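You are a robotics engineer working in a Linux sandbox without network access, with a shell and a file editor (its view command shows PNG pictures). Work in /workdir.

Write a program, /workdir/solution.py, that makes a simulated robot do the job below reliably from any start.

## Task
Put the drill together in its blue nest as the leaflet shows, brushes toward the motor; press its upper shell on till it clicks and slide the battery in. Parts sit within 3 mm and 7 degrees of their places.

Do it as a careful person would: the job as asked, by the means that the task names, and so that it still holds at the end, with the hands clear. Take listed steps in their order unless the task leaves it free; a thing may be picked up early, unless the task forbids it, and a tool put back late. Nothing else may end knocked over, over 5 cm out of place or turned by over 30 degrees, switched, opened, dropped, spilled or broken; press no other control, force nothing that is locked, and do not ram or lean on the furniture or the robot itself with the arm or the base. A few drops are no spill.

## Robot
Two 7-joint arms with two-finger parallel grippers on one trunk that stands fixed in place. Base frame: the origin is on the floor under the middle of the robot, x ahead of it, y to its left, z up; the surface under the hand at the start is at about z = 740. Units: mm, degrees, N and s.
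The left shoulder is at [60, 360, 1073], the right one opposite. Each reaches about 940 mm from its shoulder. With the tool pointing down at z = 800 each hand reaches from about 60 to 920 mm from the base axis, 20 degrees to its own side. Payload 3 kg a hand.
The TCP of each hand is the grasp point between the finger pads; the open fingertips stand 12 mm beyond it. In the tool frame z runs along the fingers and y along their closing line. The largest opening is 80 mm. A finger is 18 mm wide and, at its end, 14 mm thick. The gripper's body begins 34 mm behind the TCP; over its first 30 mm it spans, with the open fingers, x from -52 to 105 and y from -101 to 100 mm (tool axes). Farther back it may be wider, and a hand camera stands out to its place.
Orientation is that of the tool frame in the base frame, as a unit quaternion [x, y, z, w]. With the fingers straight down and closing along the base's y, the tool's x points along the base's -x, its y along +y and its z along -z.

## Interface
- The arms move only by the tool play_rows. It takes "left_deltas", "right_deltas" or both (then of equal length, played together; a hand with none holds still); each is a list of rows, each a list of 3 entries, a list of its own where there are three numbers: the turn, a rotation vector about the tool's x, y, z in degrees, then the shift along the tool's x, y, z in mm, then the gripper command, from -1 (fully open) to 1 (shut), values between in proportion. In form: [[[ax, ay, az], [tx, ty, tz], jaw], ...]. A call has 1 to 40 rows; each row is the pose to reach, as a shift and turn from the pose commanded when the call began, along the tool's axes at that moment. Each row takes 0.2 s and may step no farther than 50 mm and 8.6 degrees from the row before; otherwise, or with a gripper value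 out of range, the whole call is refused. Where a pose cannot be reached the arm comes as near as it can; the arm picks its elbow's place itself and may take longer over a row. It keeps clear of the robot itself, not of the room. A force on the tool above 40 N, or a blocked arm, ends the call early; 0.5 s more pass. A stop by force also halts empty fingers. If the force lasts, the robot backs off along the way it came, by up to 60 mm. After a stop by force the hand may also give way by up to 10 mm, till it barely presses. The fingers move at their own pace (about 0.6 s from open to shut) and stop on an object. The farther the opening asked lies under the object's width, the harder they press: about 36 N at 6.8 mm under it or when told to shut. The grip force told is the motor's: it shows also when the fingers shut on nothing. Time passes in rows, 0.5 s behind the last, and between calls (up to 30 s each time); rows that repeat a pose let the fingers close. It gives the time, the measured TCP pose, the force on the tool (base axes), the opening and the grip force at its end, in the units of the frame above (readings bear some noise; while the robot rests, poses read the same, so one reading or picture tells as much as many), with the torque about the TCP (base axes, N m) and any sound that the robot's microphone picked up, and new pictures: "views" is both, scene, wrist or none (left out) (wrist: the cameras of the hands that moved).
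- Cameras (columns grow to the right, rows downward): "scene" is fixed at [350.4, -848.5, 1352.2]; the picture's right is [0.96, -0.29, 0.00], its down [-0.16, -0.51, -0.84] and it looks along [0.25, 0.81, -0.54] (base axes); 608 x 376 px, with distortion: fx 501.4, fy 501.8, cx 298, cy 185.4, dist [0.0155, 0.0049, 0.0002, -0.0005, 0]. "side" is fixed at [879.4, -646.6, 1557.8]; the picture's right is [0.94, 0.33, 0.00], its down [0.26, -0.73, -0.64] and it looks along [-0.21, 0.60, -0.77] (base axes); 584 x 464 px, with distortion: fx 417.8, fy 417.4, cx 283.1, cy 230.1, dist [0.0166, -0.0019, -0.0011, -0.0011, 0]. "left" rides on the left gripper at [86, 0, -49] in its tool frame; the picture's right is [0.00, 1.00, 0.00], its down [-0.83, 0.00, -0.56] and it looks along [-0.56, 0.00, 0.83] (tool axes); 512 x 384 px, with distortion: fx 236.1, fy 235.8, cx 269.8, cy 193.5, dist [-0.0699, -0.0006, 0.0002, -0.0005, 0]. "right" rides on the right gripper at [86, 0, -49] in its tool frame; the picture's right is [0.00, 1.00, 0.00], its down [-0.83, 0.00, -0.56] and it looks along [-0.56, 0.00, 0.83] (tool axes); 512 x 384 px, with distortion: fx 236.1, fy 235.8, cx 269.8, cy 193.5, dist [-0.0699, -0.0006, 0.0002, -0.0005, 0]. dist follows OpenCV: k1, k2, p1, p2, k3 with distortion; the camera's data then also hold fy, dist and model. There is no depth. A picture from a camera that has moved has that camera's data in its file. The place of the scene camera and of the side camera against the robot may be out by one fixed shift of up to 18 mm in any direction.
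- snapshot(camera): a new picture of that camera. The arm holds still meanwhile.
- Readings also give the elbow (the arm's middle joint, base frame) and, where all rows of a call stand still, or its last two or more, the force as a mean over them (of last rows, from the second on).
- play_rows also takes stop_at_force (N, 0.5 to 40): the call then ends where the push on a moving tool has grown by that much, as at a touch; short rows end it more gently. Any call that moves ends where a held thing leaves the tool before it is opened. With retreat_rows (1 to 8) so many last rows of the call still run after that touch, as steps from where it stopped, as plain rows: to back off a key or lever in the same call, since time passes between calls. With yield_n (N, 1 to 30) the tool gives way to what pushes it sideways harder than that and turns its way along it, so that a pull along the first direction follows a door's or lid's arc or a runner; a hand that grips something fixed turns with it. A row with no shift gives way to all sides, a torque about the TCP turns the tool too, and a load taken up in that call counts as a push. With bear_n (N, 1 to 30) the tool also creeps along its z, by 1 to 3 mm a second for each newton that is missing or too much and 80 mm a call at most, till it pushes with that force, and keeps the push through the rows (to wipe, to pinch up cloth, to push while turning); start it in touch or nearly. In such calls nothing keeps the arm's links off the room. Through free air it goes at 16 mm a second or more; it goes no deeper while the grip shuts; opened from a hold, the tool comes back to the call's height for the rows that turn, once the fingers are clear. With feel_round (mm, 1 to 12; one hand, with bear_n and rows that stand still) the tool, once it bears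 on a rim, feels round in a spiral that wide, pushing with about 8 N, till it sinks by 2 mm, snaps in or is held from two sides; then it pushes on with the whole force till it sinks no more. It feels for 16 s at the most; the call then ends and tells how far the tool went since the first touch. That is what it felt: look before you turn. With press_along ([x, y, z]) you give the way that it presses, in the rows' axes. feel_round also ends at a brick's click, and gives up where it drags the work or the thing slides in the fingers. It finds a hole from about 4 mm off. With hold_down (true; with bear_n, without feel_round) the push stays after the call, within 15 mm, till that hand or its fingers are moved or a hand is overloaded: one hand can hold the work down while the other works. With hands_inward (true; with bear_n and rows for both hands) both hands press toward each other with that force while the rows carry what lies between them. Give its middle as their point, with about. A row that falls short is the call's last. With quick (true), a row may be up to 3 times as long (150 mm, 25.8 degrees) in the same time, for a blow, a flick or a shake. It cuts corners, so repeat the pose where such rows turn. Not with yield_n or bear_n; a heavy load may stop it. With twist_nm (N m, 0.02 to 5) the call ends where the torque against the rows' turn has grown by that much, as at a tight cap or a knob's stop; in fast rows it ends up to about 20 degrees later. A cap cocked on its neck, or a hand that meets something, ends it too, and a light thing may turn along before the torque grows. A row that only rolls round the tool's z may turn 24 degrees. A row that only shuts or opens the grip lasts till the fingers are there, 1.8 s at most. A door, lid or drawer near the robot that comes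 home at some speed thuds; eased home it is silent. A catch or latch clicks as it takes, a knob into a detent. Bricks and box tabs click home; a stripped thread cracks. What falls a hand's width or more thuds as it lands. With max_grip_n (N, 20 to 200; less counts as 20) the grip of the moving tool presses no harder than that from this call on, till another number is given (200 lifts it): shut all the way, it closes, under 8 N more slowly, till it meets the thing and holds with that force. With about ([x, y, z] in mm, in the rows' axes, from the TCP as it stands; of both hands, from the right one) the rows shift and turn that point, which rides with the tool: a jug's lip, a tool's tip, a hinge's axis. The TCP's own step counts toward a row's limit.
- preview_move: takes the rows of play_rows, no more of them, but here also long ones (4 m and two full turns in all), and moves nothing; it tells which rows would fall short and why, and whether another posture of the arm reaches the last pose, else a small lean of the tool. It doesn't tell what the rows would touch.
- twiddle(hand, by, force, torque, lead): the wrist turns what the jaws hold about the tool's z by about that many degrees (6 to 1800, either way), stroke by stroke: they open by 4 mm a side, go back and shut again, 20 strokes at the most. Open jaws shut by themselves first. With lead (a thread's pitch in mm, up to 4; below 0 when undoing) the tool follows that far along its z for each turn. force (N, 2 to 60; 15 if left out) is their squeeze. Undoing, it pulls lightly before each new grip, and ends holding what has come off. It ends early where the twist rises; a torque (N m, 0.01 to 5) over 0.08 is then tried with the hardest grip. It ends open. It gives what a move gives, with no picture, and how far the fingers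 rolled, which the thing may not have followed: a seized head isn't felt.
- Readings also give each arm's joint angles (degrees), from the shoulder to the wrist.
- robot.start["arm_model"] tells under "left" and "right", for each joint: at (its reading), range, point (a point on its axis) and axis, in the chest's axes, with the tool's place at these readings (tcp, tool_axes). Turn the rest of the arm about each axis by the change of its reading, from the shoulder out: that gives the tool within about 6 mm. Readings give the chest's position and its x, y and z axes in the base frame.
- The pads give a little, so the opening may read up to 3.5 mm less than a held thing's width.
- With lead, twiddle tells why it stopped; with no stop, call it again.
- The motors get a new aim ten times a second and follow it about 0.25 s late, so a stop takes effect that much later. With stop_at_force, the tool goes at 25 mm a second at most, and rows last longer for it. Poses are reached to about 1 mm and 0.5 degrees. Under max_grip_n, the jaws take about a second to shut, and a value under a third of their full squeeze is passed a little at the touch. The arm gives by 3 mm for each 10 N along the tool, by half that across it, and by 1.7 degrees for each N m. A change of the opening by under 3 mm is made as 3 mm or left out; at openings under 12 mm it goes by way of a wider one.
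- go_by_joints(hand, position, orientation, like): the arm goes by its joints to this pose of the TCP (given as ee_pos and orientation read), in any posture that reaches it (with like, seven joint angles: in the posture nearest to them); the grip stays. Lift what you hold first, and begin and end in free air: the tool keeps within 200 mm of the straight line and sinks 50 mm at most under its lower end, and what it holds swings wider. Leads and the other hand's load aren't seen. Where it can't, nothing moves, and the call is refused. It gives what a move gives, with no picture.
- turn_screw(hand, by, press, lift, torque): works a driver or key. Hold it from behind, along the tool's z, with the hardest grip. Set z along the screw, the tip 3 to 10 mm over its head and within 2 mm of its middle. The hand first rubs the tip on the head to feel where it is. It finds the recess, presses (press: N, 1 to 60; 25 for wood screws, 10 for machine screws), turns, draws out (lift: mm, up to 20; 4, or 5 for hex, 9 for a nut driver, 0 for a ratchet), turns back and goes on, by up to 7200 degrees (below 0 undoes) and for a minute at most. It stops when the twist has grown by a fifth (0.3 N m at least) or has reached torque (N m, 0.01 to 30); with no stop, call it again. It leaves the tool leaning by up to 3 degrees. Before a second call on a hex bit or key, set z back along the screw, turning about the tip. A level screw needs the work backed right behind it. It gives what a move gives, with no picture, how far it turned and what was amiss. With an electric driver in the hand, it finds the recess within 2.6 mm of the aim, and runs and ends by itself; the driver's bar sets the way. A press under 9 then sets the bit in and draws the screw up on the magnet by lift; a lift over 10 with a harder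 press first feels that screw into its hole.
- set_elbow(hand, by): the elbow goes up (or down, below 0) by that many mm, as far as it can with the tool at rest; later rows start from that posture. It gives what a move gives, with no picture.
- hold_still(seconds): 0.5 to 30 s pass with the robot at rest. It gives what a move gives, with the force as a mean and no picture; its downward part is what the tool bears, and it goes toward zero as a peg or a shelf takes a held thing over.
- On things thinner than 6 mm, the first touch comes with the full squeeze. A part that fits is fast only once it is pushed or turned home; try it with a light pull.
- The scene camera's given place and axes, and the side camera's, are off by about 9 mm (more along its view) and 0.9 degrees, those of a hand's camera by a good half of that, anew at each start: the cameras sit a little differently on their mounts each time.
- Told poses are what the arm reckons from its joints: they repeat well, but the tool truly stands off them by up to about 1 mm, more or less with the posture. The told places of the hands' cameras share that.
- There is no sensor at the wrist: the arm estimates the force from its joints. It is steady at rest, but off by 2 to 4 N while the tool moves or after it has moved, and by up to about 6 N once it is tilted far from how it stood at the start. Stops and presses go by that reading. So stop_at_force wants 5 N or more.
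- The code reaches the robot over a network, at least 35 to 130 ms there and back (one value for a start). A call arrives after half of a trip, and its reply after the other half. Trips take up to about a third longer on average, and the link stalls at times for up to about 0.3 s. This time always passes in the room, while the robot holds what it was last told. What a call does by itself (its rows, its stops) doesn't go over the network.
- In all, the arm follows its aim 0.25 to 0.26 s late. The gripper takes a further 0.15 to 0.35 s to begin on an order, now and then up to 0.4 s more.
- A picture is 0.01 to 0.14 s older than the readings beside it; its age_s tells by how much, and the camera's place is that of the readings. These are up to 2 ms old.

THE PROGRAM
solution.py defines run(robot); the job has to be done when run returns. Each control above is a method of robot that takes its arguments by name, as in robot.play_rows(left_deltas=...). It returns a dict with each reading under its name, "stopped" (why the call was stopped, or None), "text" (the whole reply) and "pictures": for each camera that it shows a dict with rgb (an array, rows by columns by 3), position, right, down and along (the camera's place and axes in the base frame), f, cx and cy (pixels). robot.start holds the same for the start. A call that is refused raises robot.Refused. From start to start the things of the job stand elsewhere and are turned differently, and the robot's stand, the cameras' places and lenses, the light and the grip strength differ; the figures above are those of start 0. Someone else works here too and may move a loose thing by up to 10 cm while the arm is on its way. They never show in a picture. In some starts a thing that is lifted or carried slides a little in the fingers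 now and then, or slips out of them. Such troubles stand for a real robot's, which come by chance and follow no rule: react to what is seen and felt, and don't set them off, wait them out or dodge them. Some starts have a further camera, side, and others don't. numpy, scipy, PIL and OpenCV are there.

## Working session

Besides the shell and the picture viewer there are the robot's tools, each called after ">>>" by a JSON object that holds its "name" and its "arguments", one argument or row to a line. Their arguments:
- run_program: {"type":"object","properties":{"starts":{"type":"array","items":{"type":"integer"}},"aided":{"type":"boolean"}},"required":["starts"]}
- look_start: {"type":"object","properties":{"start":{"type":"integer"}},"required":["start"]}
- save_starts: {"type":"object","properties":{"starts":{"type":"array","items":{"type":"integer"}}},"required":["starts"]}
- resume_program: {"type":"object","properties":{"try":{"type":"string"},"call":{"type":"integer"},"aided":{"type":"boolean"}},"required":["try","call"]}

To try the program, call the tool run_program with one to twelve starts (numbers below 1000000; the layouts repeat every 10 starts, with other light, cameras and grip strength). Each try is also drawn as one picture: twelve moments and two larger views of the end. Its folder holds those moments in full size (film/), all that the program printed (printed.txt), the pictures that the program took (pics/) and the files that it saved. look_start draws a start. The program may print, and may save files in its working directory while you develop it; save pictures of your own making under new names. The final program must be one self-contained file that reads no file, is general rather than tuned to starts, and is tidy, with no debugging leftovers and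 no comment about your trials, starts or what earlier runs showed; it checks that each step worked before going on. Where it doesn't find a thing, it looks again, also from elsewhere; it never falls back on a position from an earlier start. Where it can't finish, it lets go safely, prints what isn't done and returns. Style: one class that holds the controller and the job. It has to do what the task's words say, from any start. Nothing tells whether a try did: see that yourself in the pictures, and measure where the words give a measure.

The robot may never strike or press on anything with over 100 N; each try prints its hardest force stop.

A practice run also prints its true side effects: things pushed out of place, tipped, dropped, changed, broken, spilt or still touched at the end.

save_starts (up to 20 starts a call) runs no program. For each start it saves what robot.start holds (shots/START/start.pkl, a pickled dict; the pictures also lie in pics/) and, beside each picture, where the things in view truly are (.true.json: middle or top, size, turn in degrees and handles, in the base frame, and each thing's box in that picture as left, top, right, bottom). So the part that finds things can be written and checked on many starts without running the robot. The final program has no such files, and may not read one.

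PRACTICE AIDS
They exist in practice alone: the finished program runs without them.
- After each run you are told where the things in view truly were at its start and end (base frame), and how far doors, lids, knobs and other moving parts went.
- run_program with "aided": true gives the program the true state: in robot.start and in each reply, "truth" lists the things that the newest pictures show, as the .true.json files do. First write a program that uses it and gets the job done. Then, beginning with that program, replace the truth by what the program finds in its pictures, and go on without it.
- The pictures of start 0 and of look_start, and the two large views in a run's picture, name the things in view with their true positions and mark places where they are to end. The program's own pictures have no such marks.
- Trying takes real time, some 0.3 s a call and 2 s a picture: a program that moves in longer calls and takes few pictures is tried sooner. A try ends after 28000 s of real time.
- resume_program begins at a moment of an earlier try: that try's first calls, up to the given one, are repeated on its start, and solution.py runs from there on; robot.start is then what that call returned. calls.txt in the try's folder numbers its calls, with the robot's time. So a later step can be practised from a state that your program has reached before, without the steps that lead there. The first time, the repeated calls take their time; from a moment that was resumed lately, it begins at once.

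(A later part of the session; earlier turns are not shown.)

View /workdir/pics/m.png

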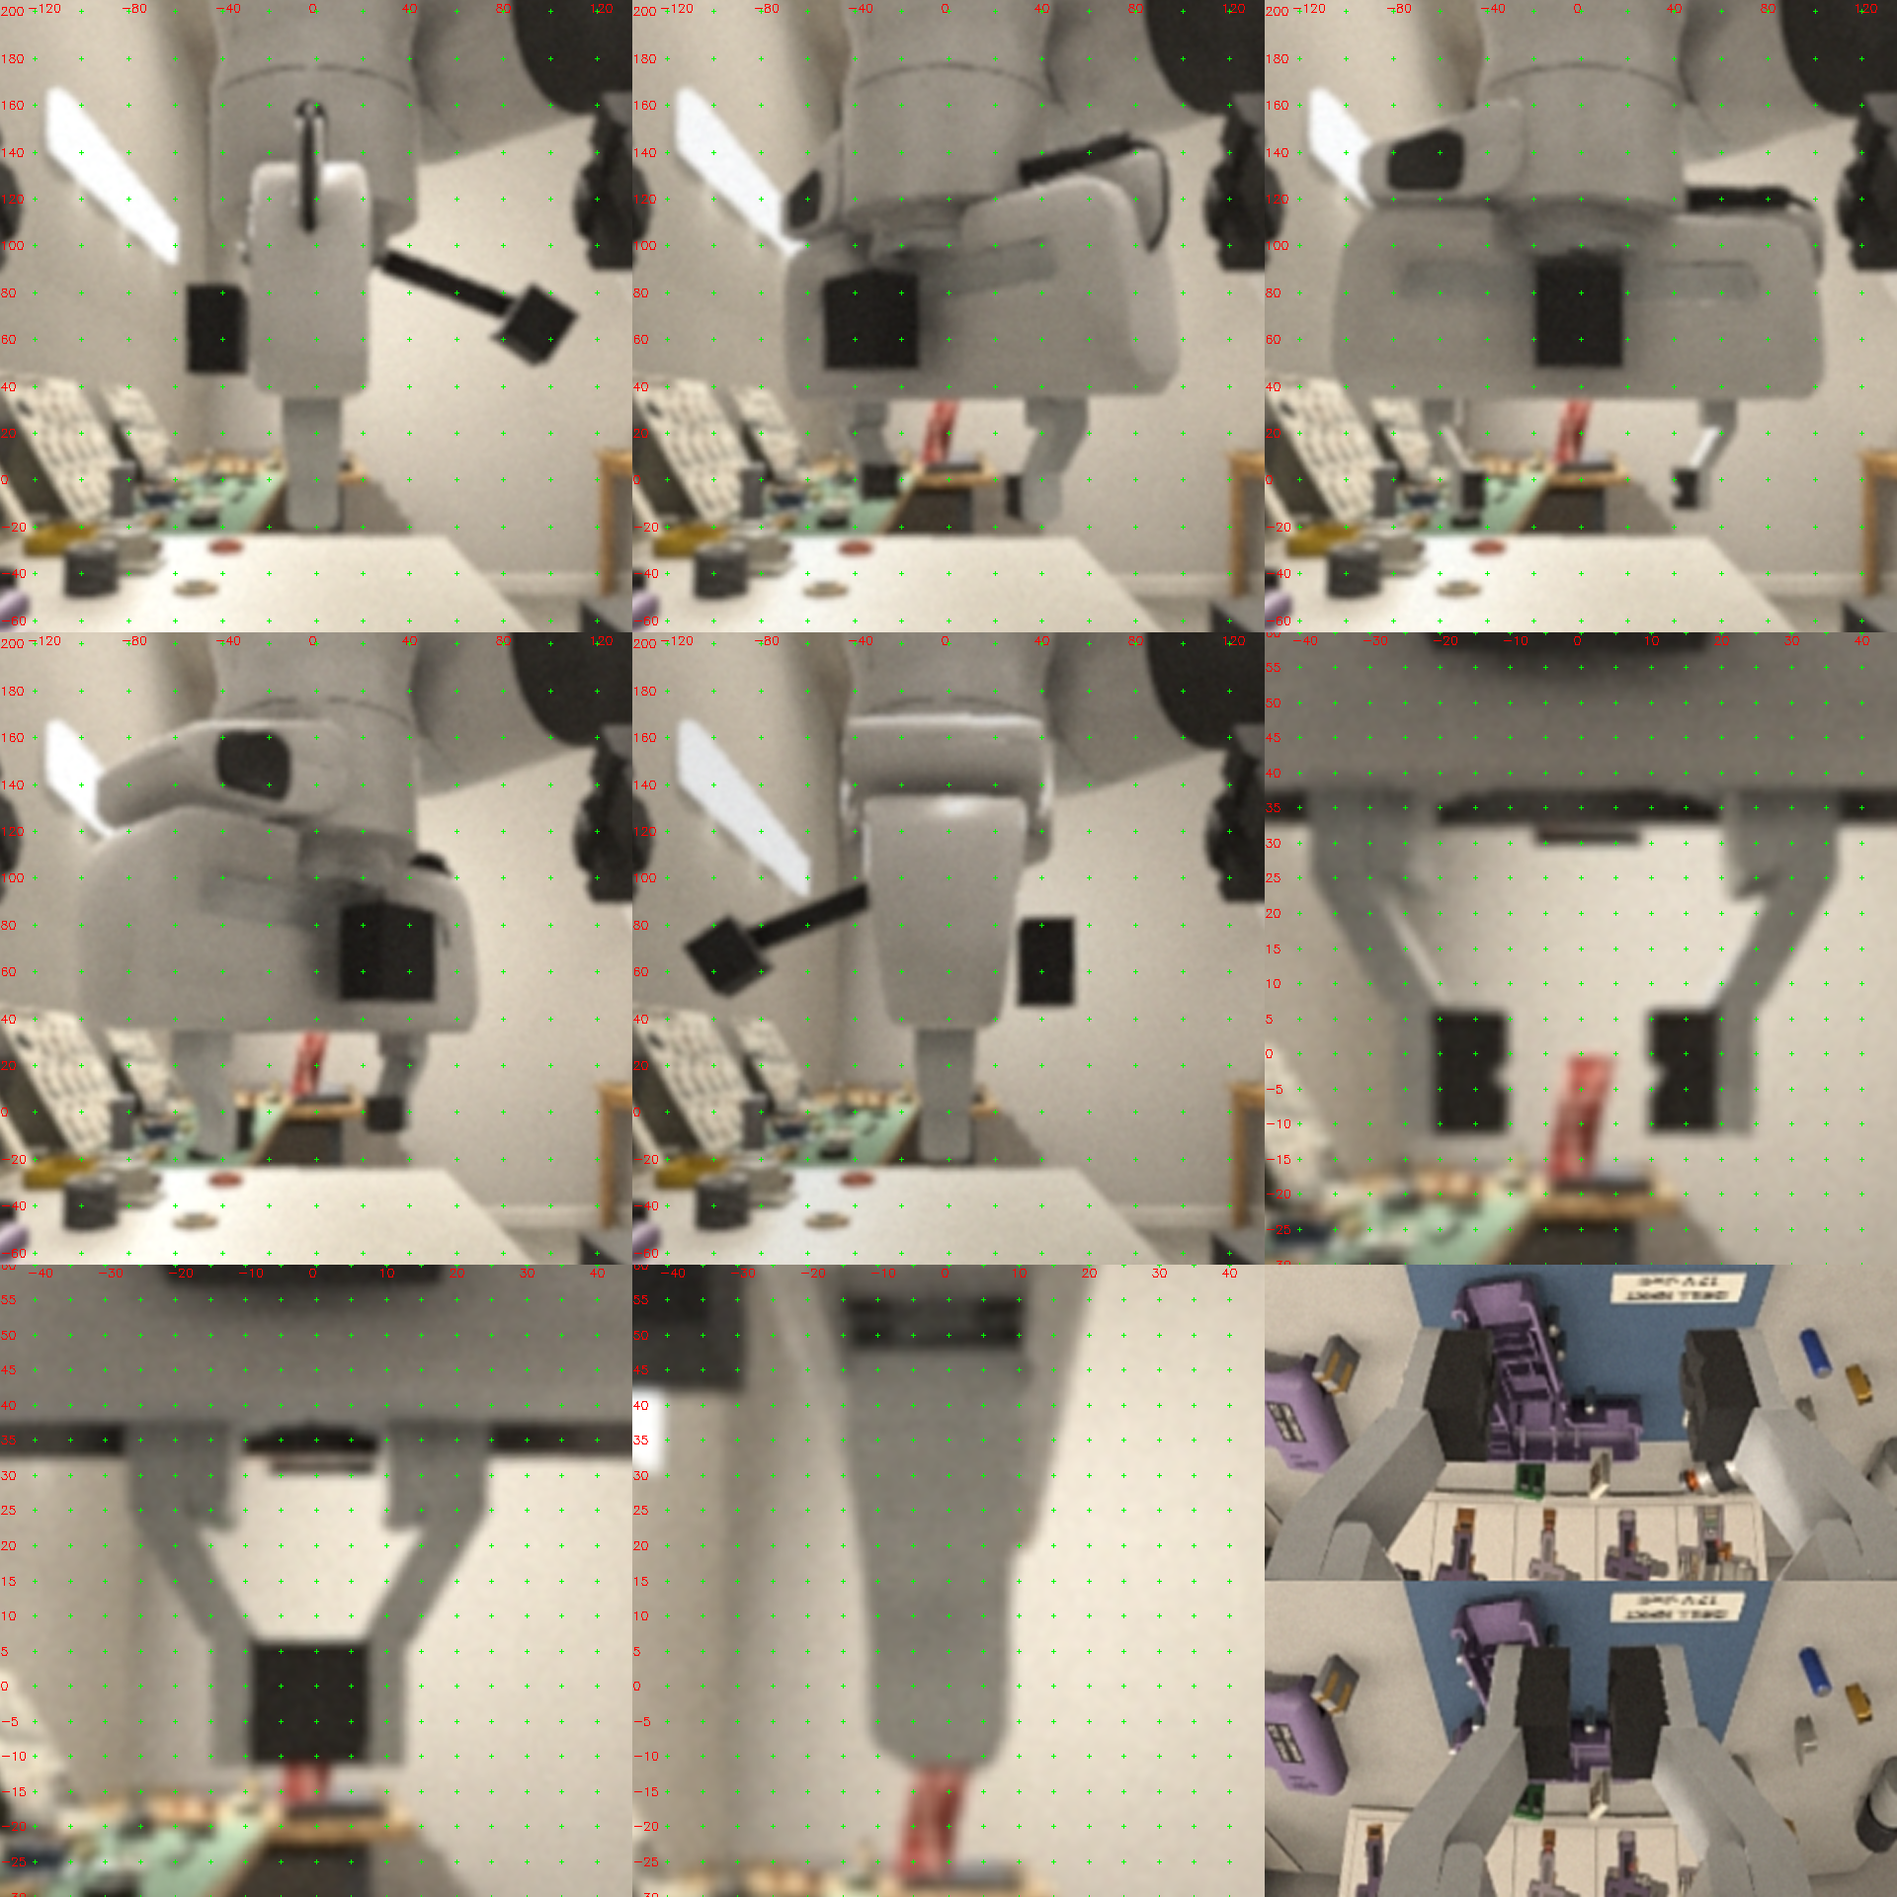

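```bash
cd /workdir; cat > dev/base2.py <<'E'
import numpy as np, cv2, pickle, time
from scipy.spatial.transform import Rotation as Rot
DOWN=np.diag([-1.,1.,-1.])
def tool(s):
    T=np.eye(4); T[:3,:3]=Rot.from_euler('ZY',s[3:5],degrees=True).as_matrix()@DOWN; T[:3,3]=s[:3]; return T
class B:
    def __init__(s,robot):
        s.r=robot; s.last=robot.start; s.jaw={'left':-1,'right':-1}; s.log=[]
        s.st={h:np.r_[robot.start[h+'_ee_pos'],0,0] for h in s.jaw}; s.aim={h:s.pose(h) for h in s.jaw}
    def pose(s,h):
        T=np.eye(4); T[:3,3]=s.last[h+'_ee_pos']; T[:3,:3]=Rot.from_quat(s.last[h+'_orientation']).as_matrix(); return T
    def move(s,h,st,jaw=None,step=45,astep=8,hold=1,**kw):
        st=np.array(st,float); d=st-s.st[h]
        if jaw is not None: s.jaw[h]=jaw
        n=int(max(1,np.ceil(np.linalg.norm(d[:3])/step),np.ceil(np.linalg.norm(d[3:])/astep)))
        path=[tool(s.st[h]+d*i/n) for i in range(1,n+1)]; path+=[path[-1]]*hold
        for k in range(0,len(path),40):
            rows=[]
            for T in path[k:k+40]:
                D=np.linalg.inv(s.aim[h])@T
                rows.append([Rot.from_matrix(D[:3,:3]).as_rotvec(degrees=True).tolist(),D[:3,3].tolist(),s.jaw[h]])
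            s.last=s.r.play_rows(**{h+'_deltas':rows},**kw); s.aim[h]=T
        s.st[h]=st; M=s.pose(h); e=M[:3,3]-T[:3,3]; a=Rot.from_matrix(M[:3,:3]@T[:3,:3].T).as_rotvec(degrees=True)
        if abs(e).max()>1.5 or abs(a).max()>.6 or s.last['stopped']:
            print(h,'to',np.round(st,1),'err',np.round(e,1),np.round(a,2),s.last['stopped'],'t',s.last['time']); s.aim[h]=M; s.st[h][:3]=M[:3,3]
        return s.last
    def shot(s,h,tag):
        o=s.r.snapshot(camera=h); o['state']={k:v for k,v in s.last.items() if k not in('pictures','truth')}
        s.log.append((tag,h,o)); return o
    def save(s,n='log.pkl'): pickle.dump(s.log,open(n,'wb'))
E
cat dev/base2.py > solution.py; cat >> solution.py <<'E'
def run(robot):
    b=B(robot)
    c=[t for t in robot.start['truth'] if t['name'].startswith('lower')][0]['centre']
    b.move('left',[400,480,1000,0,0])
    for h,sg,ys in (('right',1,(-360,-120)),('left',-1,(310,100))):
        for x,y in [(436,ys[0]),(611,ys[0]),(786,ys[0]),(786,ys[1]),(611,ys[1]),(436,ys[1])]:
            b.move(h,[x,y,890,0,0]); b.shot(h,'over')
        for yaw,z,jaw in ((-60,850,-1),(20,840,.5),(110,850,-1),(200,840,.5)):
            b.move(h,[c[0]-20,c[1]+20,z,sg*yaw,0],jaw=jaw,hold=2); b.shot(h,'calib')
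        b.move(h,[400,-480*sg,1000,0,0],jaw=-1)
    b.save()
E
```

```text
(no output)
```

>>> {"name": "run_program", "arguments": {
  "starts": [0,1,2,3,4,5,6,7,8,9],
  "aided": true
}}

```text
start 0: the program ran to its end; ended at 61 s after 43 calls; force stops 0; side effects: none; picture: runs/008_start0/film.png
truly, at the start (base frame, mm): gear unit with chuck middle [822.0, 246.0, 760.0], turned -173.0 degrees; drill motor middle [768.0, 60.0, 758.0], turned -46.0 degrees; brass brush holder middle [658.0, 156.0, 752.0], turned 26.0 degrees; brass brush holder middle [881.0, 162.0, 752.0], turned 150.0 degrees; dust filter middle [786.0, -42.0, 753.0], turned 67.0 degrees; red speed slide middle [469.0, 2.0, 751.0], turned -161.0 degrees; white work light middle [567.0, 199.0, 751.0], turned 72.0 degrees; yellow reversing lever middle [499.0, 133.0, 751.0], turned 116.0 degrees; belt clip middle [710.0, 128.0, 751.0], turned -167.0 degrees; trigger switch middle [501.0, 246.0, 756.0], turned 122.0 degrees; blue capacitor middle [615.0, 105.0, 755.0], turned -46.0 degrees; green control board middle [781.0, -105.0, 756.0], turned 65.0 degrees; grey terminal block middle [629.0, -236.0, 755.0], turned 25.0 degrees; drill battery middle [404.0, -141.0, 764.0], turned -146.0 degrees; upper drill shell middle [702.0, -358.0, 752.0], turned -6.0 degrees; lower drill shell middle [637.0, -84.0, 758.0], turned -90.0 degrees
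truly, at the end (base frame, mm): gear unit with chuck middle [822.0, 246.0, 760.0], turned -173.0 degrees; drill motor middle [768.0, 60.0, 758.0], turned -46.0 degrees; brass brush holder middle [658.0, 156.0, 752.0], turned 26.0 degrees; brass brush holder middle [881.0, 162.0, 752.0], turned 150.0 degrees; dust filter middle [786.0, -42.0, 753.0], turned 67.0 degrees; red speed slide middle [469.0, 2.0, 751.0], turned -161.0 degrees; white work light middle [567.0, 199.0, 751.0], turned 72.0 degrees; yellow reversing lever middle [499.0, 133.0, 751.0], turned 116.0 degrees; belt clip middle [710.0, 128.0, 751.0], turned -167.0 degrees; trigger switch middle [501.0, 246.0, 756.0], turned 122.0 degrees; blue capacitor middle [615.0, 105.0, 755.0], turned -46.0 degrees; green control board middle [781.0, -105.0, 756.0], turned 65.0 degrees; grey terminal block middle [629.0, -236.0, 755.0], turned 25.0 degrees; drill battery middle [404.0, -141.0, 764.0], turned -146.0 degrees; upper drill shell middle [702.0, -358.0, 752.0], turned -6.0 degrees; bronze stop ring middle [556.0, -535.0, 744.0], turned -90.0 degrees

start 1: the program ran to its end; ended at 61 s after 43 calls; force stops 2, the hardest at 51 N; side effects: none; picture: runs/008_start1/film.png
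truly, at the start (base frame, mm): gear unit with chuck middle [812.0, 172.0, 760.0], turned 37.0 degrees; drill motor middle [854.0, -47.0, 758.0], turned -84.0 degrees; brass brush holder middle [658.0, 97.0, 752.0], turned 88.0 degrees; brass brush holder middle [714.0, 54.0, 752.0], turned 149.0 degrees; dust filter middle [419.0, 7.0, 753.0], turned 9.0 degrees; red speed slide middle [522.0, 23.0, 751.0], turned -19.0 degrees; white work light middle [833.0, -127.0, 751.0], turned 156.0 degrees; yellow reversing lever middle [423.0, -46.0, 751.0], turned 20.0 degrees; belt clip middle [458.0, -222.0, 751.0], turned -54.0 degrees; trigger switch middle [615.0, 120.0, 756.0], turned -88.0 degrees; blue capacitor middle [724.0, 109.0, 755.0], turned 88.0 degrees; green control board middle [833.0, 86.0, 756.0], turned 57.0 degrees; grey terminal block middle [767.0, 78.0, 755.0], turned 39.0 degrees; drill battery middle [558.0, -303.0, 764.0], turned 57.0 degrees; upper drill shell middle [762.0, -393.0, 752.0], turned 96.0 degrees; lower drill shell middle [687.0, -134.0, 758.0], turned -90.0 degrees
truly, at the end (base frame, mm): gear unit with chuck middle [812.0, 172.0, 760.0], turned 37.0 degrees; drill motor middle [854.0, -47.0, 758.0], turned -84.0 degrees; brass brush holder middle [658.0, 97.0, 752.0], turned 88.0 degrees; brass brush holder middle [714.0, 54.0, 752.0], turned 149.0 degrees; dust filter middle [419.0, 7.0, 753.0], turned 9.0 degrees; red speed slide middle [522.0, 23.0, 751.0], turned -19.0 degrees; white work light middle [833.0, -127.0, 751.0], turned 156.0 degrees; yellow reversing lever middle [423.0, -46.0, 751.0], turned 20.0 degrees; belt clip middle [458.0, -222.0, 751.0], turned -54.0 degrees; trigger switch middle [615.0,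 120.0, 756.0], turned -88.0 degrees; blue capacitor middle [724.0, 109.0, 755.0], turned 88.0 degrees; green control board middle [833.0, 86.0, 756.0], turned 57.0 degrees; grey terminal block middle [767.0, 78.0, 755.0], turned 39.0 degrees; drill battery middle [558.0, -303.0, 764.0], turned 57.0 degrees; upper drill shell middle [762.0, -393.0, 752.0], turned 96.0 degrees; bronze stop ring middle [606.0, -585.0, 744.0], turned -90.0 degrees
left to [ 400.  480. 1000.    0.    0.] err [ 20.8 -30.3  11.9] [ 0.46 -0.46 -1.38] stopped in row 8 (left hand): the force on the tool passed its limit at 51 N (the readings are from after the stop); the commanded pose is now the measured one t 2.2
left to [786. 100. 890.   0.   0.] err [1.5 0.3 3.1] [-0.46  0.23  0.34] None t 39.4
left to [436. 100. 890.   0.   0.] err [ 0.2  1.7 -1.5] [-0.11 -0.23 -0.11] None t 42.8
left to [ 400.  480. 1000.    0.    0.] err [ 13.4 -31.4  -7.3] [ 0.    0.23 -9.98] stopped in row 26 (left hand): the force on the tool passed its limit at 40 N (the readings are from after the stop); the commanded pose is now the measured one t 61.2

start 2: the program ran to its end; ended at 62 s after 43 calls; force stops 0; side effects: none; picture: runs/008_start2/film.png
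truly, at the start (base frame, mm): gear unit with chuck middle [565.0, 190.0, 760.0], turned 149.0 degrees; drill motor middle [480.0, -23.0, 758.0], turned 16.0 degrees; brass brush holder middle [638.0, 279.0, 752.0], turned -54.0 degrees; brass brush holder middle [718.0, 105.0, 752.0], turned 50.0 degrees; dust filter middle [777.0, 169.0, 753.0], turned 44.0 degrees; red speed slide middle [805.0, -93.0, 751.0], turned -48.0 degrees; white work light middle [780.0, -1.0, 751.0], turned -107.0 degrees; yellow reversing lever middle [681.0, 211.0, 751.0], turned -156.0 degrees; belt clip middle [556.0, 100.0, 751.0], turned -138.0 degrees; trigger switch middle [446.0, 121.0, 756.0], turned 61.0 degrees; blue capacitor middle [765.0, 219.0, 755.0], turned 126.0 degrees; green control board middle [491.0, -86.0, 756.0], turned 148.0 degrees; grey terminal block middle [705.0, -197.0, 755.0], turned 171.0 degrees; drill battery middle [474.0, -305.0, 764.0], turned 10.0 degrees; upper drill shell middle [683.0, -328.0, 752.0], turned 8.0 degrees; lower drill shell middle [637.0, -84.0, 758.0], turned -90.0 degrees
truly, at the end (base frame, mm): gear unit with chuck middle [565.0, 190.0, 760.0], turned 149.0 degrees; drill motor middle [480.0, -23.0, 758.0], turned 16.0 degrees; brass brush holder middle [638.0, 279.0, 752.0], turned -54.0 degrees; brass brush holder middle [718.0, 105.0, 752.0], turned 50.0 degrees; dust filter middle [777.0, 169.0, 753.0], turned 44.0 degrees; red speed slide middle [805.0, -93.0, 751.0], turned -48.0 degrees; white work light middle [780.0, -1.0, 751.0], turned -107.0 degrees; yellow reversing lever middle [681.0, 211.0, 751.0], turned -156.0 degrees; belt clip middle [556.0, 100.0, 751.0], turned -138.0 degrees; trigger switch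 middle [446.0, 121.0, 756.0], turned 61.0 degrees; blue capacitor middle [765.0, 219.0, 755.0], turned 126.0 degrees; green control board middle [491.0, -86.0, 756.0], turned 148.0 degrees; grey terminal block middle [705.0, -197.0, 755.0], turned 171.0 degrees; drill battery middle [474.0, -305.0, 764.0], turned 10.0 degrees; upper drill shell middle [683.0, -328.0, 752.0], turned 8.0 degrees; bronze stop ring middle [556.0, -535.0, 744.0], turned -90.0 degrees

start 3: the program ran to its end; ended at 60 s after 43 calls; force stops 0; side effects: none; picture: runs/008_start3/film.png
truly, at the start (base frame, mm): gear unit with chuck middle [793.0, 241.0, 760.0], turned -132.0 degrees; drill motor middle [785.0, -132.0, 758.0], turned 15.0 degrees; brass brush holder middle [480.0, 196.0, 752.0], turned 159.0 degrees; brass brush holder middle [652.0, 131.0, 752.0], turned 172.0 degrees; dust filter middle [438.0, 167.0, 753.0], turned -87.0 degrees; red speed slide middle [545.0, 139.0, 751.0], turned 122.0 degrees; white work light middle [771.0, 48.0, 751.0], turned 94.0 degrees; yellow reversing lever middle [695.0, 78.0, 751.0], turned 140.0 degrees; belt clip middle [544.0, 214.0, 751.0], turned 51.0 degrees; trigger switch middle [480.0, -241.0, 756.0], turned 100.0 degrees; blue capacitor middle [589.0, 151.0, 755.0], turned 108.0 degrees; green control board middle [582.0, -313.0, 756.0], turned -62.0 degrees; grey terminal block middle [804.0, 56.0, 755.0], turned 131.0 degrees; drill battery middle [480.0, 38.0, 764.0], turned -100.0 degrees; upper drill shell middle [739.0, -327.0, 752.0], turned -8.0 degrees; lower drill shell middle [637.0, -84.0, 758.0], turned -90.0 degrees
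truly, at the end (base frame, mm): gear unit with chuck middle [793.0, 241.0, 760.0], turned -132.0 degrees; drill motor middle [785.0, -132.0, 758.0], turned 15.0 degrees; brass brush holder middle [480.0, 196.0, 752.0], turned 159.0 degrees; brass brush holder middle [652.0, 131.0, 752.0], turned 172.0 degrees; dust filter middle [438.0, 167.0, 753.0], turned -87.0 degrees; red speed slide middle [545.0, 139.0, 751.0], turned 122.0 degrees; white work light middle [771.0, 48.0, 751.0], turned 94.0 degrees; yellow reversing lever middle [695.0, 78.0, 751.0], turned 140.0 degrees; belt clip middle [544.0, 214.0, 751.0], turned 51.0 degrees; trigger switch middle [480.0, -241.0, 756.0], turned 100.0 degrees; blue capacitor middle [589.0, 151.0, 755.0], turned 108.0 degrees; green control board middle [582.0, -313.0, 756.0], turned -62.0 degrees; grey terminal block middle [804.0, 56.0, 755.0], turned 131.0 degrees; drill battery middle [480.0, 38.0, 764.0], turned -100.0 degrees; upper drill shell middle [739.0, -327.0, 752.0], turned -8.0 degrees; bronze stop ring middle [556.0, -535.0, 744.0], turned -90.0 degrees

start 4: the program ran to its end; ended at 60 s after 43 calls; force stops 2, the hardest at 40 N; side effects: none; picture: runs/008_start4/film.png
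truly, at the start (base frame, mm): gear unit with chuck middle [778.0, 175.0, 760.0], turned -89.0 degrees; drill motor middle [765.0, 14.0, 758.0], turned 86.0 degrees; brass brush holder middle [555.0, 18.0, 752.0], turned 4.0 degrees; brass brush holder middle [440.0, 90.0, 752.0], turned 134.0 degrees; dust filter middle [626.0, 127.0, 753.0], turned 6.0 degrees; red speed slide middle [791.0, -82.0, 751.0], turned 178.0 degrees; white work light middle [576.0, 63.0, 751.0], turned -180.0 degrees; yellow reversing lever middle [623.0, 56.0, 751.0], turned -1.0 degrees; belt clip middle [684.0, 197.0, 751.0], turned 74.0 degrees; trigger switch middle [572.0, 193.0, 756.0], turned 85.0 degrees; blue capacitor middle [733.0, 115.0, 755.0], turned 112.0 degrees; green control board middle [852.0, -378.0, 756.0], turned 35.0 degrees; grey terminal block middle [488.0, -370.0, 755.0], turned -63.0 degrees; drill battery middle [469.0, -120.0, 764.0], turned 80.0 degrees; upper drill shell middle [661.0, -374.0, 752.0], turned -109.0 degrees; lower drill shell middle [637.0, -134.0, 758.0], turned -90.0 degrees
truly, at the end (base frame, mm): gear unit with chuck middle [778.0, 175.0, 760.0], turned -89.0 degrees; drill motor middle [765.0, 14.0, 758.0], turned 86.0 degrees; brass brush holder middle [555.0, 18.0, 752.0], turned 4.0 degrees; brass brush holder middle [440.0, 90.0, 752.0], turned 134.0 degrees; dust filter middle [626.0, 127.0, 753.0], turned 6.0 degrees; red speed slide middle [791.0, -82.0, 751.0], turned 178.0 degrees; white work light middle [576.0, 63.0, 751.0], turned -180.0 degrees; yellow reversing lever middle [623.0, 56.0, 751.0], turned -1.0 degrees; belt clip middle [684.0, 197.0, 751.0], turned 74.0 degrees; trigger switch middle [572.0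, 193.0, 756.0], turned 85.0 degrees; blue capacitor middle [733.0, 115.0, 755.0], turned 112.0 degrees; green control board middle [852.0, -378.0, 756.0], turned 35.0 degrees; grey terminal block middle [488.0, -370.0, 755.0], turned -63.0 degrees; drill battery middle [469.0, -120.0, 764.0], turned 80.0 degrees; upper drill shell middle [661.0, -374.0, 752.0], turned -109.0 degrees; bronze stop ring middle [556.0, -585.0, 744.0], turned -90.0 degrees
left to [ 400.  480. 1000.    0.    0.] err [ 17.  -30.4  -0.1] [-0.34 -0.11 -0.57] stopped in row 7 (left hand): the force on the tool passed its limit at 40 N (the readings are from after the stop); the commanded pose is now the measured one t 1.9
left to [ 617. -114.  850.   60.    0.] err [1.5 0.1 1.7] [0.  0.  0.1] None t 44.1
left to [ 400.  480. 1000.    0.    0.] err [ 10.9 -31.  -10.1] [ 0.    0.11 -9.76] stopped in row 26 (left hand): the force on the tool passed its limit at 40 N (the readings are from after the stop); the commanded pose is now the measured one t 59.9

start 5: the program ran to its end; ended at 60 s after 43 calls; force stops 0; side effects: none; picture: runs/008_start5/film.png
truly, at the start (base frame, mm): gear unit with chuck middle [720.0, 275.0, 760.0], turned -168.0 degrees; drill motor middle [760.0, 34.0, 758.0], turned -89.0 degrees; brass brush holder middle [707.0, 179.0, 752.0], turned -102.0 degrees; brass brush holder middle [701.0, 98.0, 752.0], turned -178.0 degrees; dust filter middle [571.0, 213.0, 753.0], turned -161.0 degrees; red speed slide middle [544.0, -202.0, 751.0], turned 93.0 degrees; white work light middle [898.0, 254.0, 751.0], turned 55.0 degrees; yellow reversing lever middle [399.0, 13.0, 751.0], turned 134.0 degrees; belt clip middle [655.0, 147.0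, 751.0], turned 70.0 degrees; trigger switch middle [577.0, 84.0, 756.0], turned 96.0 degrees; blue capacitor middle [801.0, -68.0, 755.0], turned 169.0 degrees; green control board middle [784.0, 144.0, 756.0], turned -60.0 degrees; grey terminal block middle [757.0, -164.0, 755.0], turned -157.0 degrees; drill battery middle [390.0, -173.0, 764.0], turned 147.0 degrees; upper drill shell middle [633.0, -373.0, 752.0], turned 0.0 degrees; lower drill shell middle [637.0, -84.0, 758.0], turned -90.0 degrees
truly, at the end (base frame, mm): gear unit with chuck middle [720.0, 275.0, 760.0], turned -168.0 degrees; drill motor middle [760.0, 34.0, 758.0], turned -89.0 degrees; brass brush holder middle [707.0, 179.0, 752.0], turned -102.0 degrees; brass brush holder middle [701.0, 98.0, 752.0], turned -178.0 degrees; dust filter middle [571.0, 213.0, 753.0], turned -161.0 degrees; red speed slide middle [544.0, -202.0, 751.0], turned 93.0 degrees; white work light middle [898.0, 254.0, 751.0], turned 55.0 degrees; yellow reversing lever middle [399.0, 13.0, 751.0], turned 134.0 degrees; belt clip middle [655.0, 147.0, 751.0], turned 70.0 degrees; trigger switch middle [577.0, 84.0, 756.0], turned 96.0 degrees; blue capacitor middle [801.0, -68.0, 755.0], turned 169.0 degrees; green control board middle [784.0, 144.0, 756.0], turned -60.0 degrees; grey terminal block middle [757.0, -164.0, 755.0], turned -157.0 degrees; drill battery middle [390.0, -173.0, 764.0], turned 147.0 degrees; upper drill shell middle [633.0, -373.0, 752.0], turned 0.0 degrees; bronze stop ring middle [556.0, -535.0, 744.0], turned -90.0 degrees

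start 6: the program ran to its end; ended at 63 s after 43 calls; force stops 0; side effects: none; picture: runs/008_start6/film.png
truly, at the start (base frame, mm): gear unit with chuck middle [768.0, 188.0, 760.0], turned -89.0 degrees; drill motor middle [594.0, 199.0, 758.0], turned 61.0 degrees; brass brush holder middle [752.0, -161.0, 752.0], turned 18.0 degrees; brass brush holder middle [922.0, 159.0, 752.0], turned -159.0 degrees; dust filter middle [667.0, 192.0, 753.0], turned -162.0 degrees; red speed slide middle [458.0, -82.0, 751.0], turned 169.0 degrees; white work light middle [419.0, -42.0, 751.0], turned 56.0 degrees; yellow reversing lever middle [770.0, -88.0, 751.0], turned -140.0 degrees; belt clip middle [535.0, 177.0, 751.0], turned 96.0 degrees; trigger switch middle [413.0, 136.0, 756.0], turned -144.0 degrees; blue capacitor middle [554.0, -221.0, 755.0], turned -149.0 degrees; green control board middle [655.0, 75.0, 756.0], turned 82.0 degrees; grey terminal block middle [641.0, -223.0, 755.0], turned -105.0 degrees; drill battery middle [418.0, -159.0, 764.0], turned 117.0 degrees; upper drill shell middle [595.0, -366.0, 752.0], turned 70.0 degrees; lower drill shell middle [637.0, -84.0, 758.0], turned -90.0 degrees
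truly, at the end (base frame, mm): gear unit with chuck middle [768.0, 188.0, 760.0], turned -89.0 degrees; drill motor middle [594.0, 199.0, 758.0], turned 61.0 degrees; brass brush holder middle [752.0, -161.0, 752.0], turned 18.0 degrees; dust filter middle [667.0, 192.0, 753.0], turned -162.0 degrees; red speed slide middle [458.0, -82.0, 751.0], turned 169.0 degrees; white work light middle [419.0, -42.0, 751.0], turned 56.0 degrees; yellow reversing lever middle [770.0, -88.0, 751.0], turned -140.0 degrees; belt clip middle [535.0, 177.0, 751.0], turned 96.0 degrees; trigger switch middle [413.0, 136.0, 756.0], turned -144.0 degrees; blue capacitor middle [554.0, -221.0, 755.0], turned -149.0 degrees; green control board middle [655.0, 75.0, 756.0], turned 82.0 degrees; grey terminal block middle [641.0, -223.0, 755.0], turned -105.0 degrees; drill battery middle [418.0, -159.0, 764.0], turned 117.0 degrees; upper drill shell middle [595.0, -366.0, 752.0], turned 70.0 degrees; bronze stop ring middle [556.0, -535.0, 744.0], turned -90.0 degrees; grey grip sleeve middle [666.0, -530.0, 765.0], turned -90.0 degrees

start 7: the program ran to its end; ended at 64 s after 43 calls; force stops 0; side effects: none; picture: runs/008_start7/film.png
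truly, at the start (base frame, mm): gear unit with chuck middle [765.0, 269.0, 760.0], turned -80.0 degrees; drill motor middle [799.0, 61.0, 758.0], turned -114.0 degrees; brass brush holder middle [571.0, 312.0, 752.0], turned 81.0 degrees; brass brush holder middle [416.0, 52.0, 752.0], turned 46.0 degrees; dust filter middle [482.0, 196.0, 753.0], turned 17.0 degrees; red speed slide middle [481.0, 87.0, 751.0], turned 60.0 degrees; white work light middle [434.0, 139.0, 751.0], turned 141.0 degrees; yellow reversing lever middle [527.0, 249.0, 751.0], turned 1.0 degrees; belt clip middle [696.0, 353.0, 751.0], turned -119.0 degrees; trigger switch middle [689.0, 254.0, 756.0], turned 165.0 degrees; blue capacitor middle [830.0, 252.0, 755.0], turned 41.0 degrees; green control board middle [434.0, -118.0, 756.0], turned 140.0 degrees; grey terminal block middle [721.0, -125.0, 755.0], turned -3.0 degrees; drill battery middle [555.0, -244.0, 764.0], turned 169.0 degrees; upper drill shell middle [712.0, -265.0, 752.0], turned 21.0 degrees; lower drill shell middle [637.0, 16.0, 758.0], turned -90.0 degrees
truly, at the end (base frame, mm): gear unit with chuck middle [765.0, 269.0, 760.0], turned -80.0 degrees; drill motor middle [799.0, 61.0, 758.0], turned -114.0 degrees; brass brush holder middle [571.0, 312.0, 752.0], turned 81.0 degrees; brass brush holder middle [416.0, 52.0, 752.0], turned 46.0 degrees; dust filter middle [482.0, 196.0, 753.0], turned 17.0 degrees; red speed slide middle [481.0, 87.0, 751.0], turned 60.0 degrees; white work light middle [434.0, 139.0, 751.0], turned 141.0 degrees; yellow reversing lever middle [527.0, 249.0, 751.0], turned 1.0 degrees; belt clip middle [696.0, 353.0, 751.0], turned -119.0 degrees; trigger switch middle [689.0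, 254.0, 756.0], turned 165.0 degrees; blue capacitor middle [830.0, 252.0, 755.0], turned 41.0 degrees; green control board middle [434.0, -118.0, 756.0], turned 140.0 degrees; grey terminal block middle [721.0, -125.0, 755.0], turned -3.0 degrees; drill battery middle [555.0, -244.0, 764.0], turned 169.0 degrees; upper drill shell middle [712.0, -265.0, 752.0], turned 21.0 degrees; bronze stop ring middle [556.0, -435.0, 744.0], turned -90.0 degrees

start 8: the program ran to its end; ended at 63 s after 43 calls; force stops 0; side effects: none; picture: runs/008_start8/film.png
truly, at the start (base frame, mm): gear unit with chuck middle [817.0, 233.0, 760.0], turned -37.0 degrees; drill motor middle [759.0, 78.0, 758.0], turned 7.0 degrees; brass brush holder middle [766.0, -216.0, 752.0], turned -62.0 degrees; brass brush holder middle [606.0, 201.0, 752.0], turned -16.0 degrees; dust filter middle [659.0, 120.0, 753.0], turned 164.0 degrees; red speed slide middle [483.0, 87.0, 751.0], turned -174.0 degrees; white work light middle [788.0, 135.0, 751.0], turned -143.0 degrees; yellow reversing lever middle [417.0, 256.0, 751.0], turned 3.0 degrees; belt clip middle [470.0, 206.0, 751.0], turned -32.0 degrees; trigger switch middle [391.0, 82.0, 756.0], turned 33.0 degrees; blue capacitor middle [787.0, -23.0, 755.0], turned 55.0 degrees; green control board middle [699.0, -178.0, 756.0], turned 170.0 degrees; grey terminal block middle [718.0, -362.0, 755.0], turned 44.0 degrees; drill battery middle [437.0, -207.0, 764.0], turned 26.0 degrees; upper drill shell middle [588.0, -319.0, 752.0], turned 11.0 degrees; lower drill shell middle [637.0, -84.0, 758.0], turned -90.0 degrees
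truly, at the end (base frame, mm): gear unit with chuck middle [817.0, 233.0, 760.0], turned -37.0 degrees; drill motor middle [759.0, 78.0, 758.0], turned 7.0 degrees; brass brush holder middle [766.0, -216.0, 752.0], turned -62.0 degrees; brass brush holder middle [606.0, 201.0, 752.0], turned -16.0 degrees; dust filter middle [659.0, 120.0, 753.0], turned 164.0 degrees; red speed slide middle [483.0, 87.0, 751.0], turned -174.0 degrees; white work light middle [788.0, 135.0, 751.0], turned -143.0 degrees; yellow reversing lever middle [417.0, 256.0, 751.0], turned 3.0 degrees; belt clip middle [470.0, 206.0, 751.0], turned -32.0 degrees; trigger switch middle [391.0, 82.0, 756.0], turned 33.0 degrees; blue capacitor middle [787.0, -23.0, 755.0], turned 55.0 degrees; green control board middle [699.0, -178.0, 756.0], turned 170.0 degrees; grey terminal block middle [718.0, -362.0, 755.0], turned 44.0 degrees; drill battery middle [437.0, -207.0, 764.0], turned 26.0 degrees; upper drill shell middle [588.0, -319.0, 752.0], turned 11.0 degrees; bronze stop ring middle [556.0, -535.0, 744.0], turned -90.0 degrees

start 9: the program ran to its end; ended at 60 s after 43 calls; force stops 0; side effects: none; picture: runs/008_start9/film.png
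truly, at the start (base frame, mm): gear unit with chuck middle [774.0, 172.0, 760.0], turned 85.0 degrees; drill motor middle [792.0, -5.0, 758.0], turned -92.0 degrees; brass brush holder middle [504.0, 129.0, 752.0], turned 70.0 degrees; brass brush holder middle [662.0, 237.0, 752.0], turned 33.0 degrees; dust filter middle [475.0, 175.0, 753.0], turned -52.0 degrees; red speed slide middle [759.0, 58.0, 751.0], turned -72.0 degrees; white work light middle [575.0, 170.0, 751.0], turned 147.0 degrees; yellow reversing lever middle [478.0, 254.0, 751.0], turned 107.0 degrees; belt clip middle [678.0, 142.0, 751.0], turned -143.0 degrees; trigger switch middle [419.0, 38.0, 756.0], turned -50.0 degrees; blue capacitor middle [660.0, -249.0, 755.0], turned -67.0 degrees; green control board middle [720.0, -248.0, 756.0], turned 160.0 degrees; grey terminal block middle [751.0, -23.0, 755.0], turned -80.0 degrees; drill battery middle [502.0, -312.0, 764.0], turned -35.0 degrees; upper drill shell middle [694.0, -393.0, 752.0], turned 104.0 degrees; lower drill shell middle [637.0, -84.0, 758.0], turned -90.0 degrees
truly, at the end (base frame, mm): gear unit with chuck middle [774.0, 172.0, 760.0], turned 85.0 degrees; drill motor middle [792.0, -5.0, 758.0], turned -92.0 degrees; brass brush holder middle [504.0, 129.0, 752.0], turned 70.0 degrees; brass brush holder middle [662.0, 237.0, 752.0], turned 33.0 degrees; dust filter middle [475.0, 175.0, 753.0], turned -52.0 degrees; red speed slide middle [759.0, 58.0, 751.0], turned -72.0 degrees; white work light middle [575.0, 170.0, 751.0], turned 147.0 degrees; yellow reversing lever middle [478.0, 254.0, 751.0], turned 107.0 degrees; belt clip middle [678.0, 142.0, 751.0], turned -143.0 degrees; trigger switch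 middle [419.0, 38.0, 756.0], turned -50.0 degrees; blue capacitor middle [660.0, -249.0, 755.0], turned -67.0 degrees; green control board middle [720.0, -248.0, 756.0], turned 160.0 degrees; grey terminal block middle [751.0, -23.0, 755.0], turned -80.0 degrees; drill battery middle [502.0, -312.0, 764.0], turned -35.0 degrees; upper drill shell middle [694.0, -393.0, 752.0], turned 104.0 degrees; bronze stop ring middle [556.0, -535.0, 744.0], turned -90.0 degrees
```

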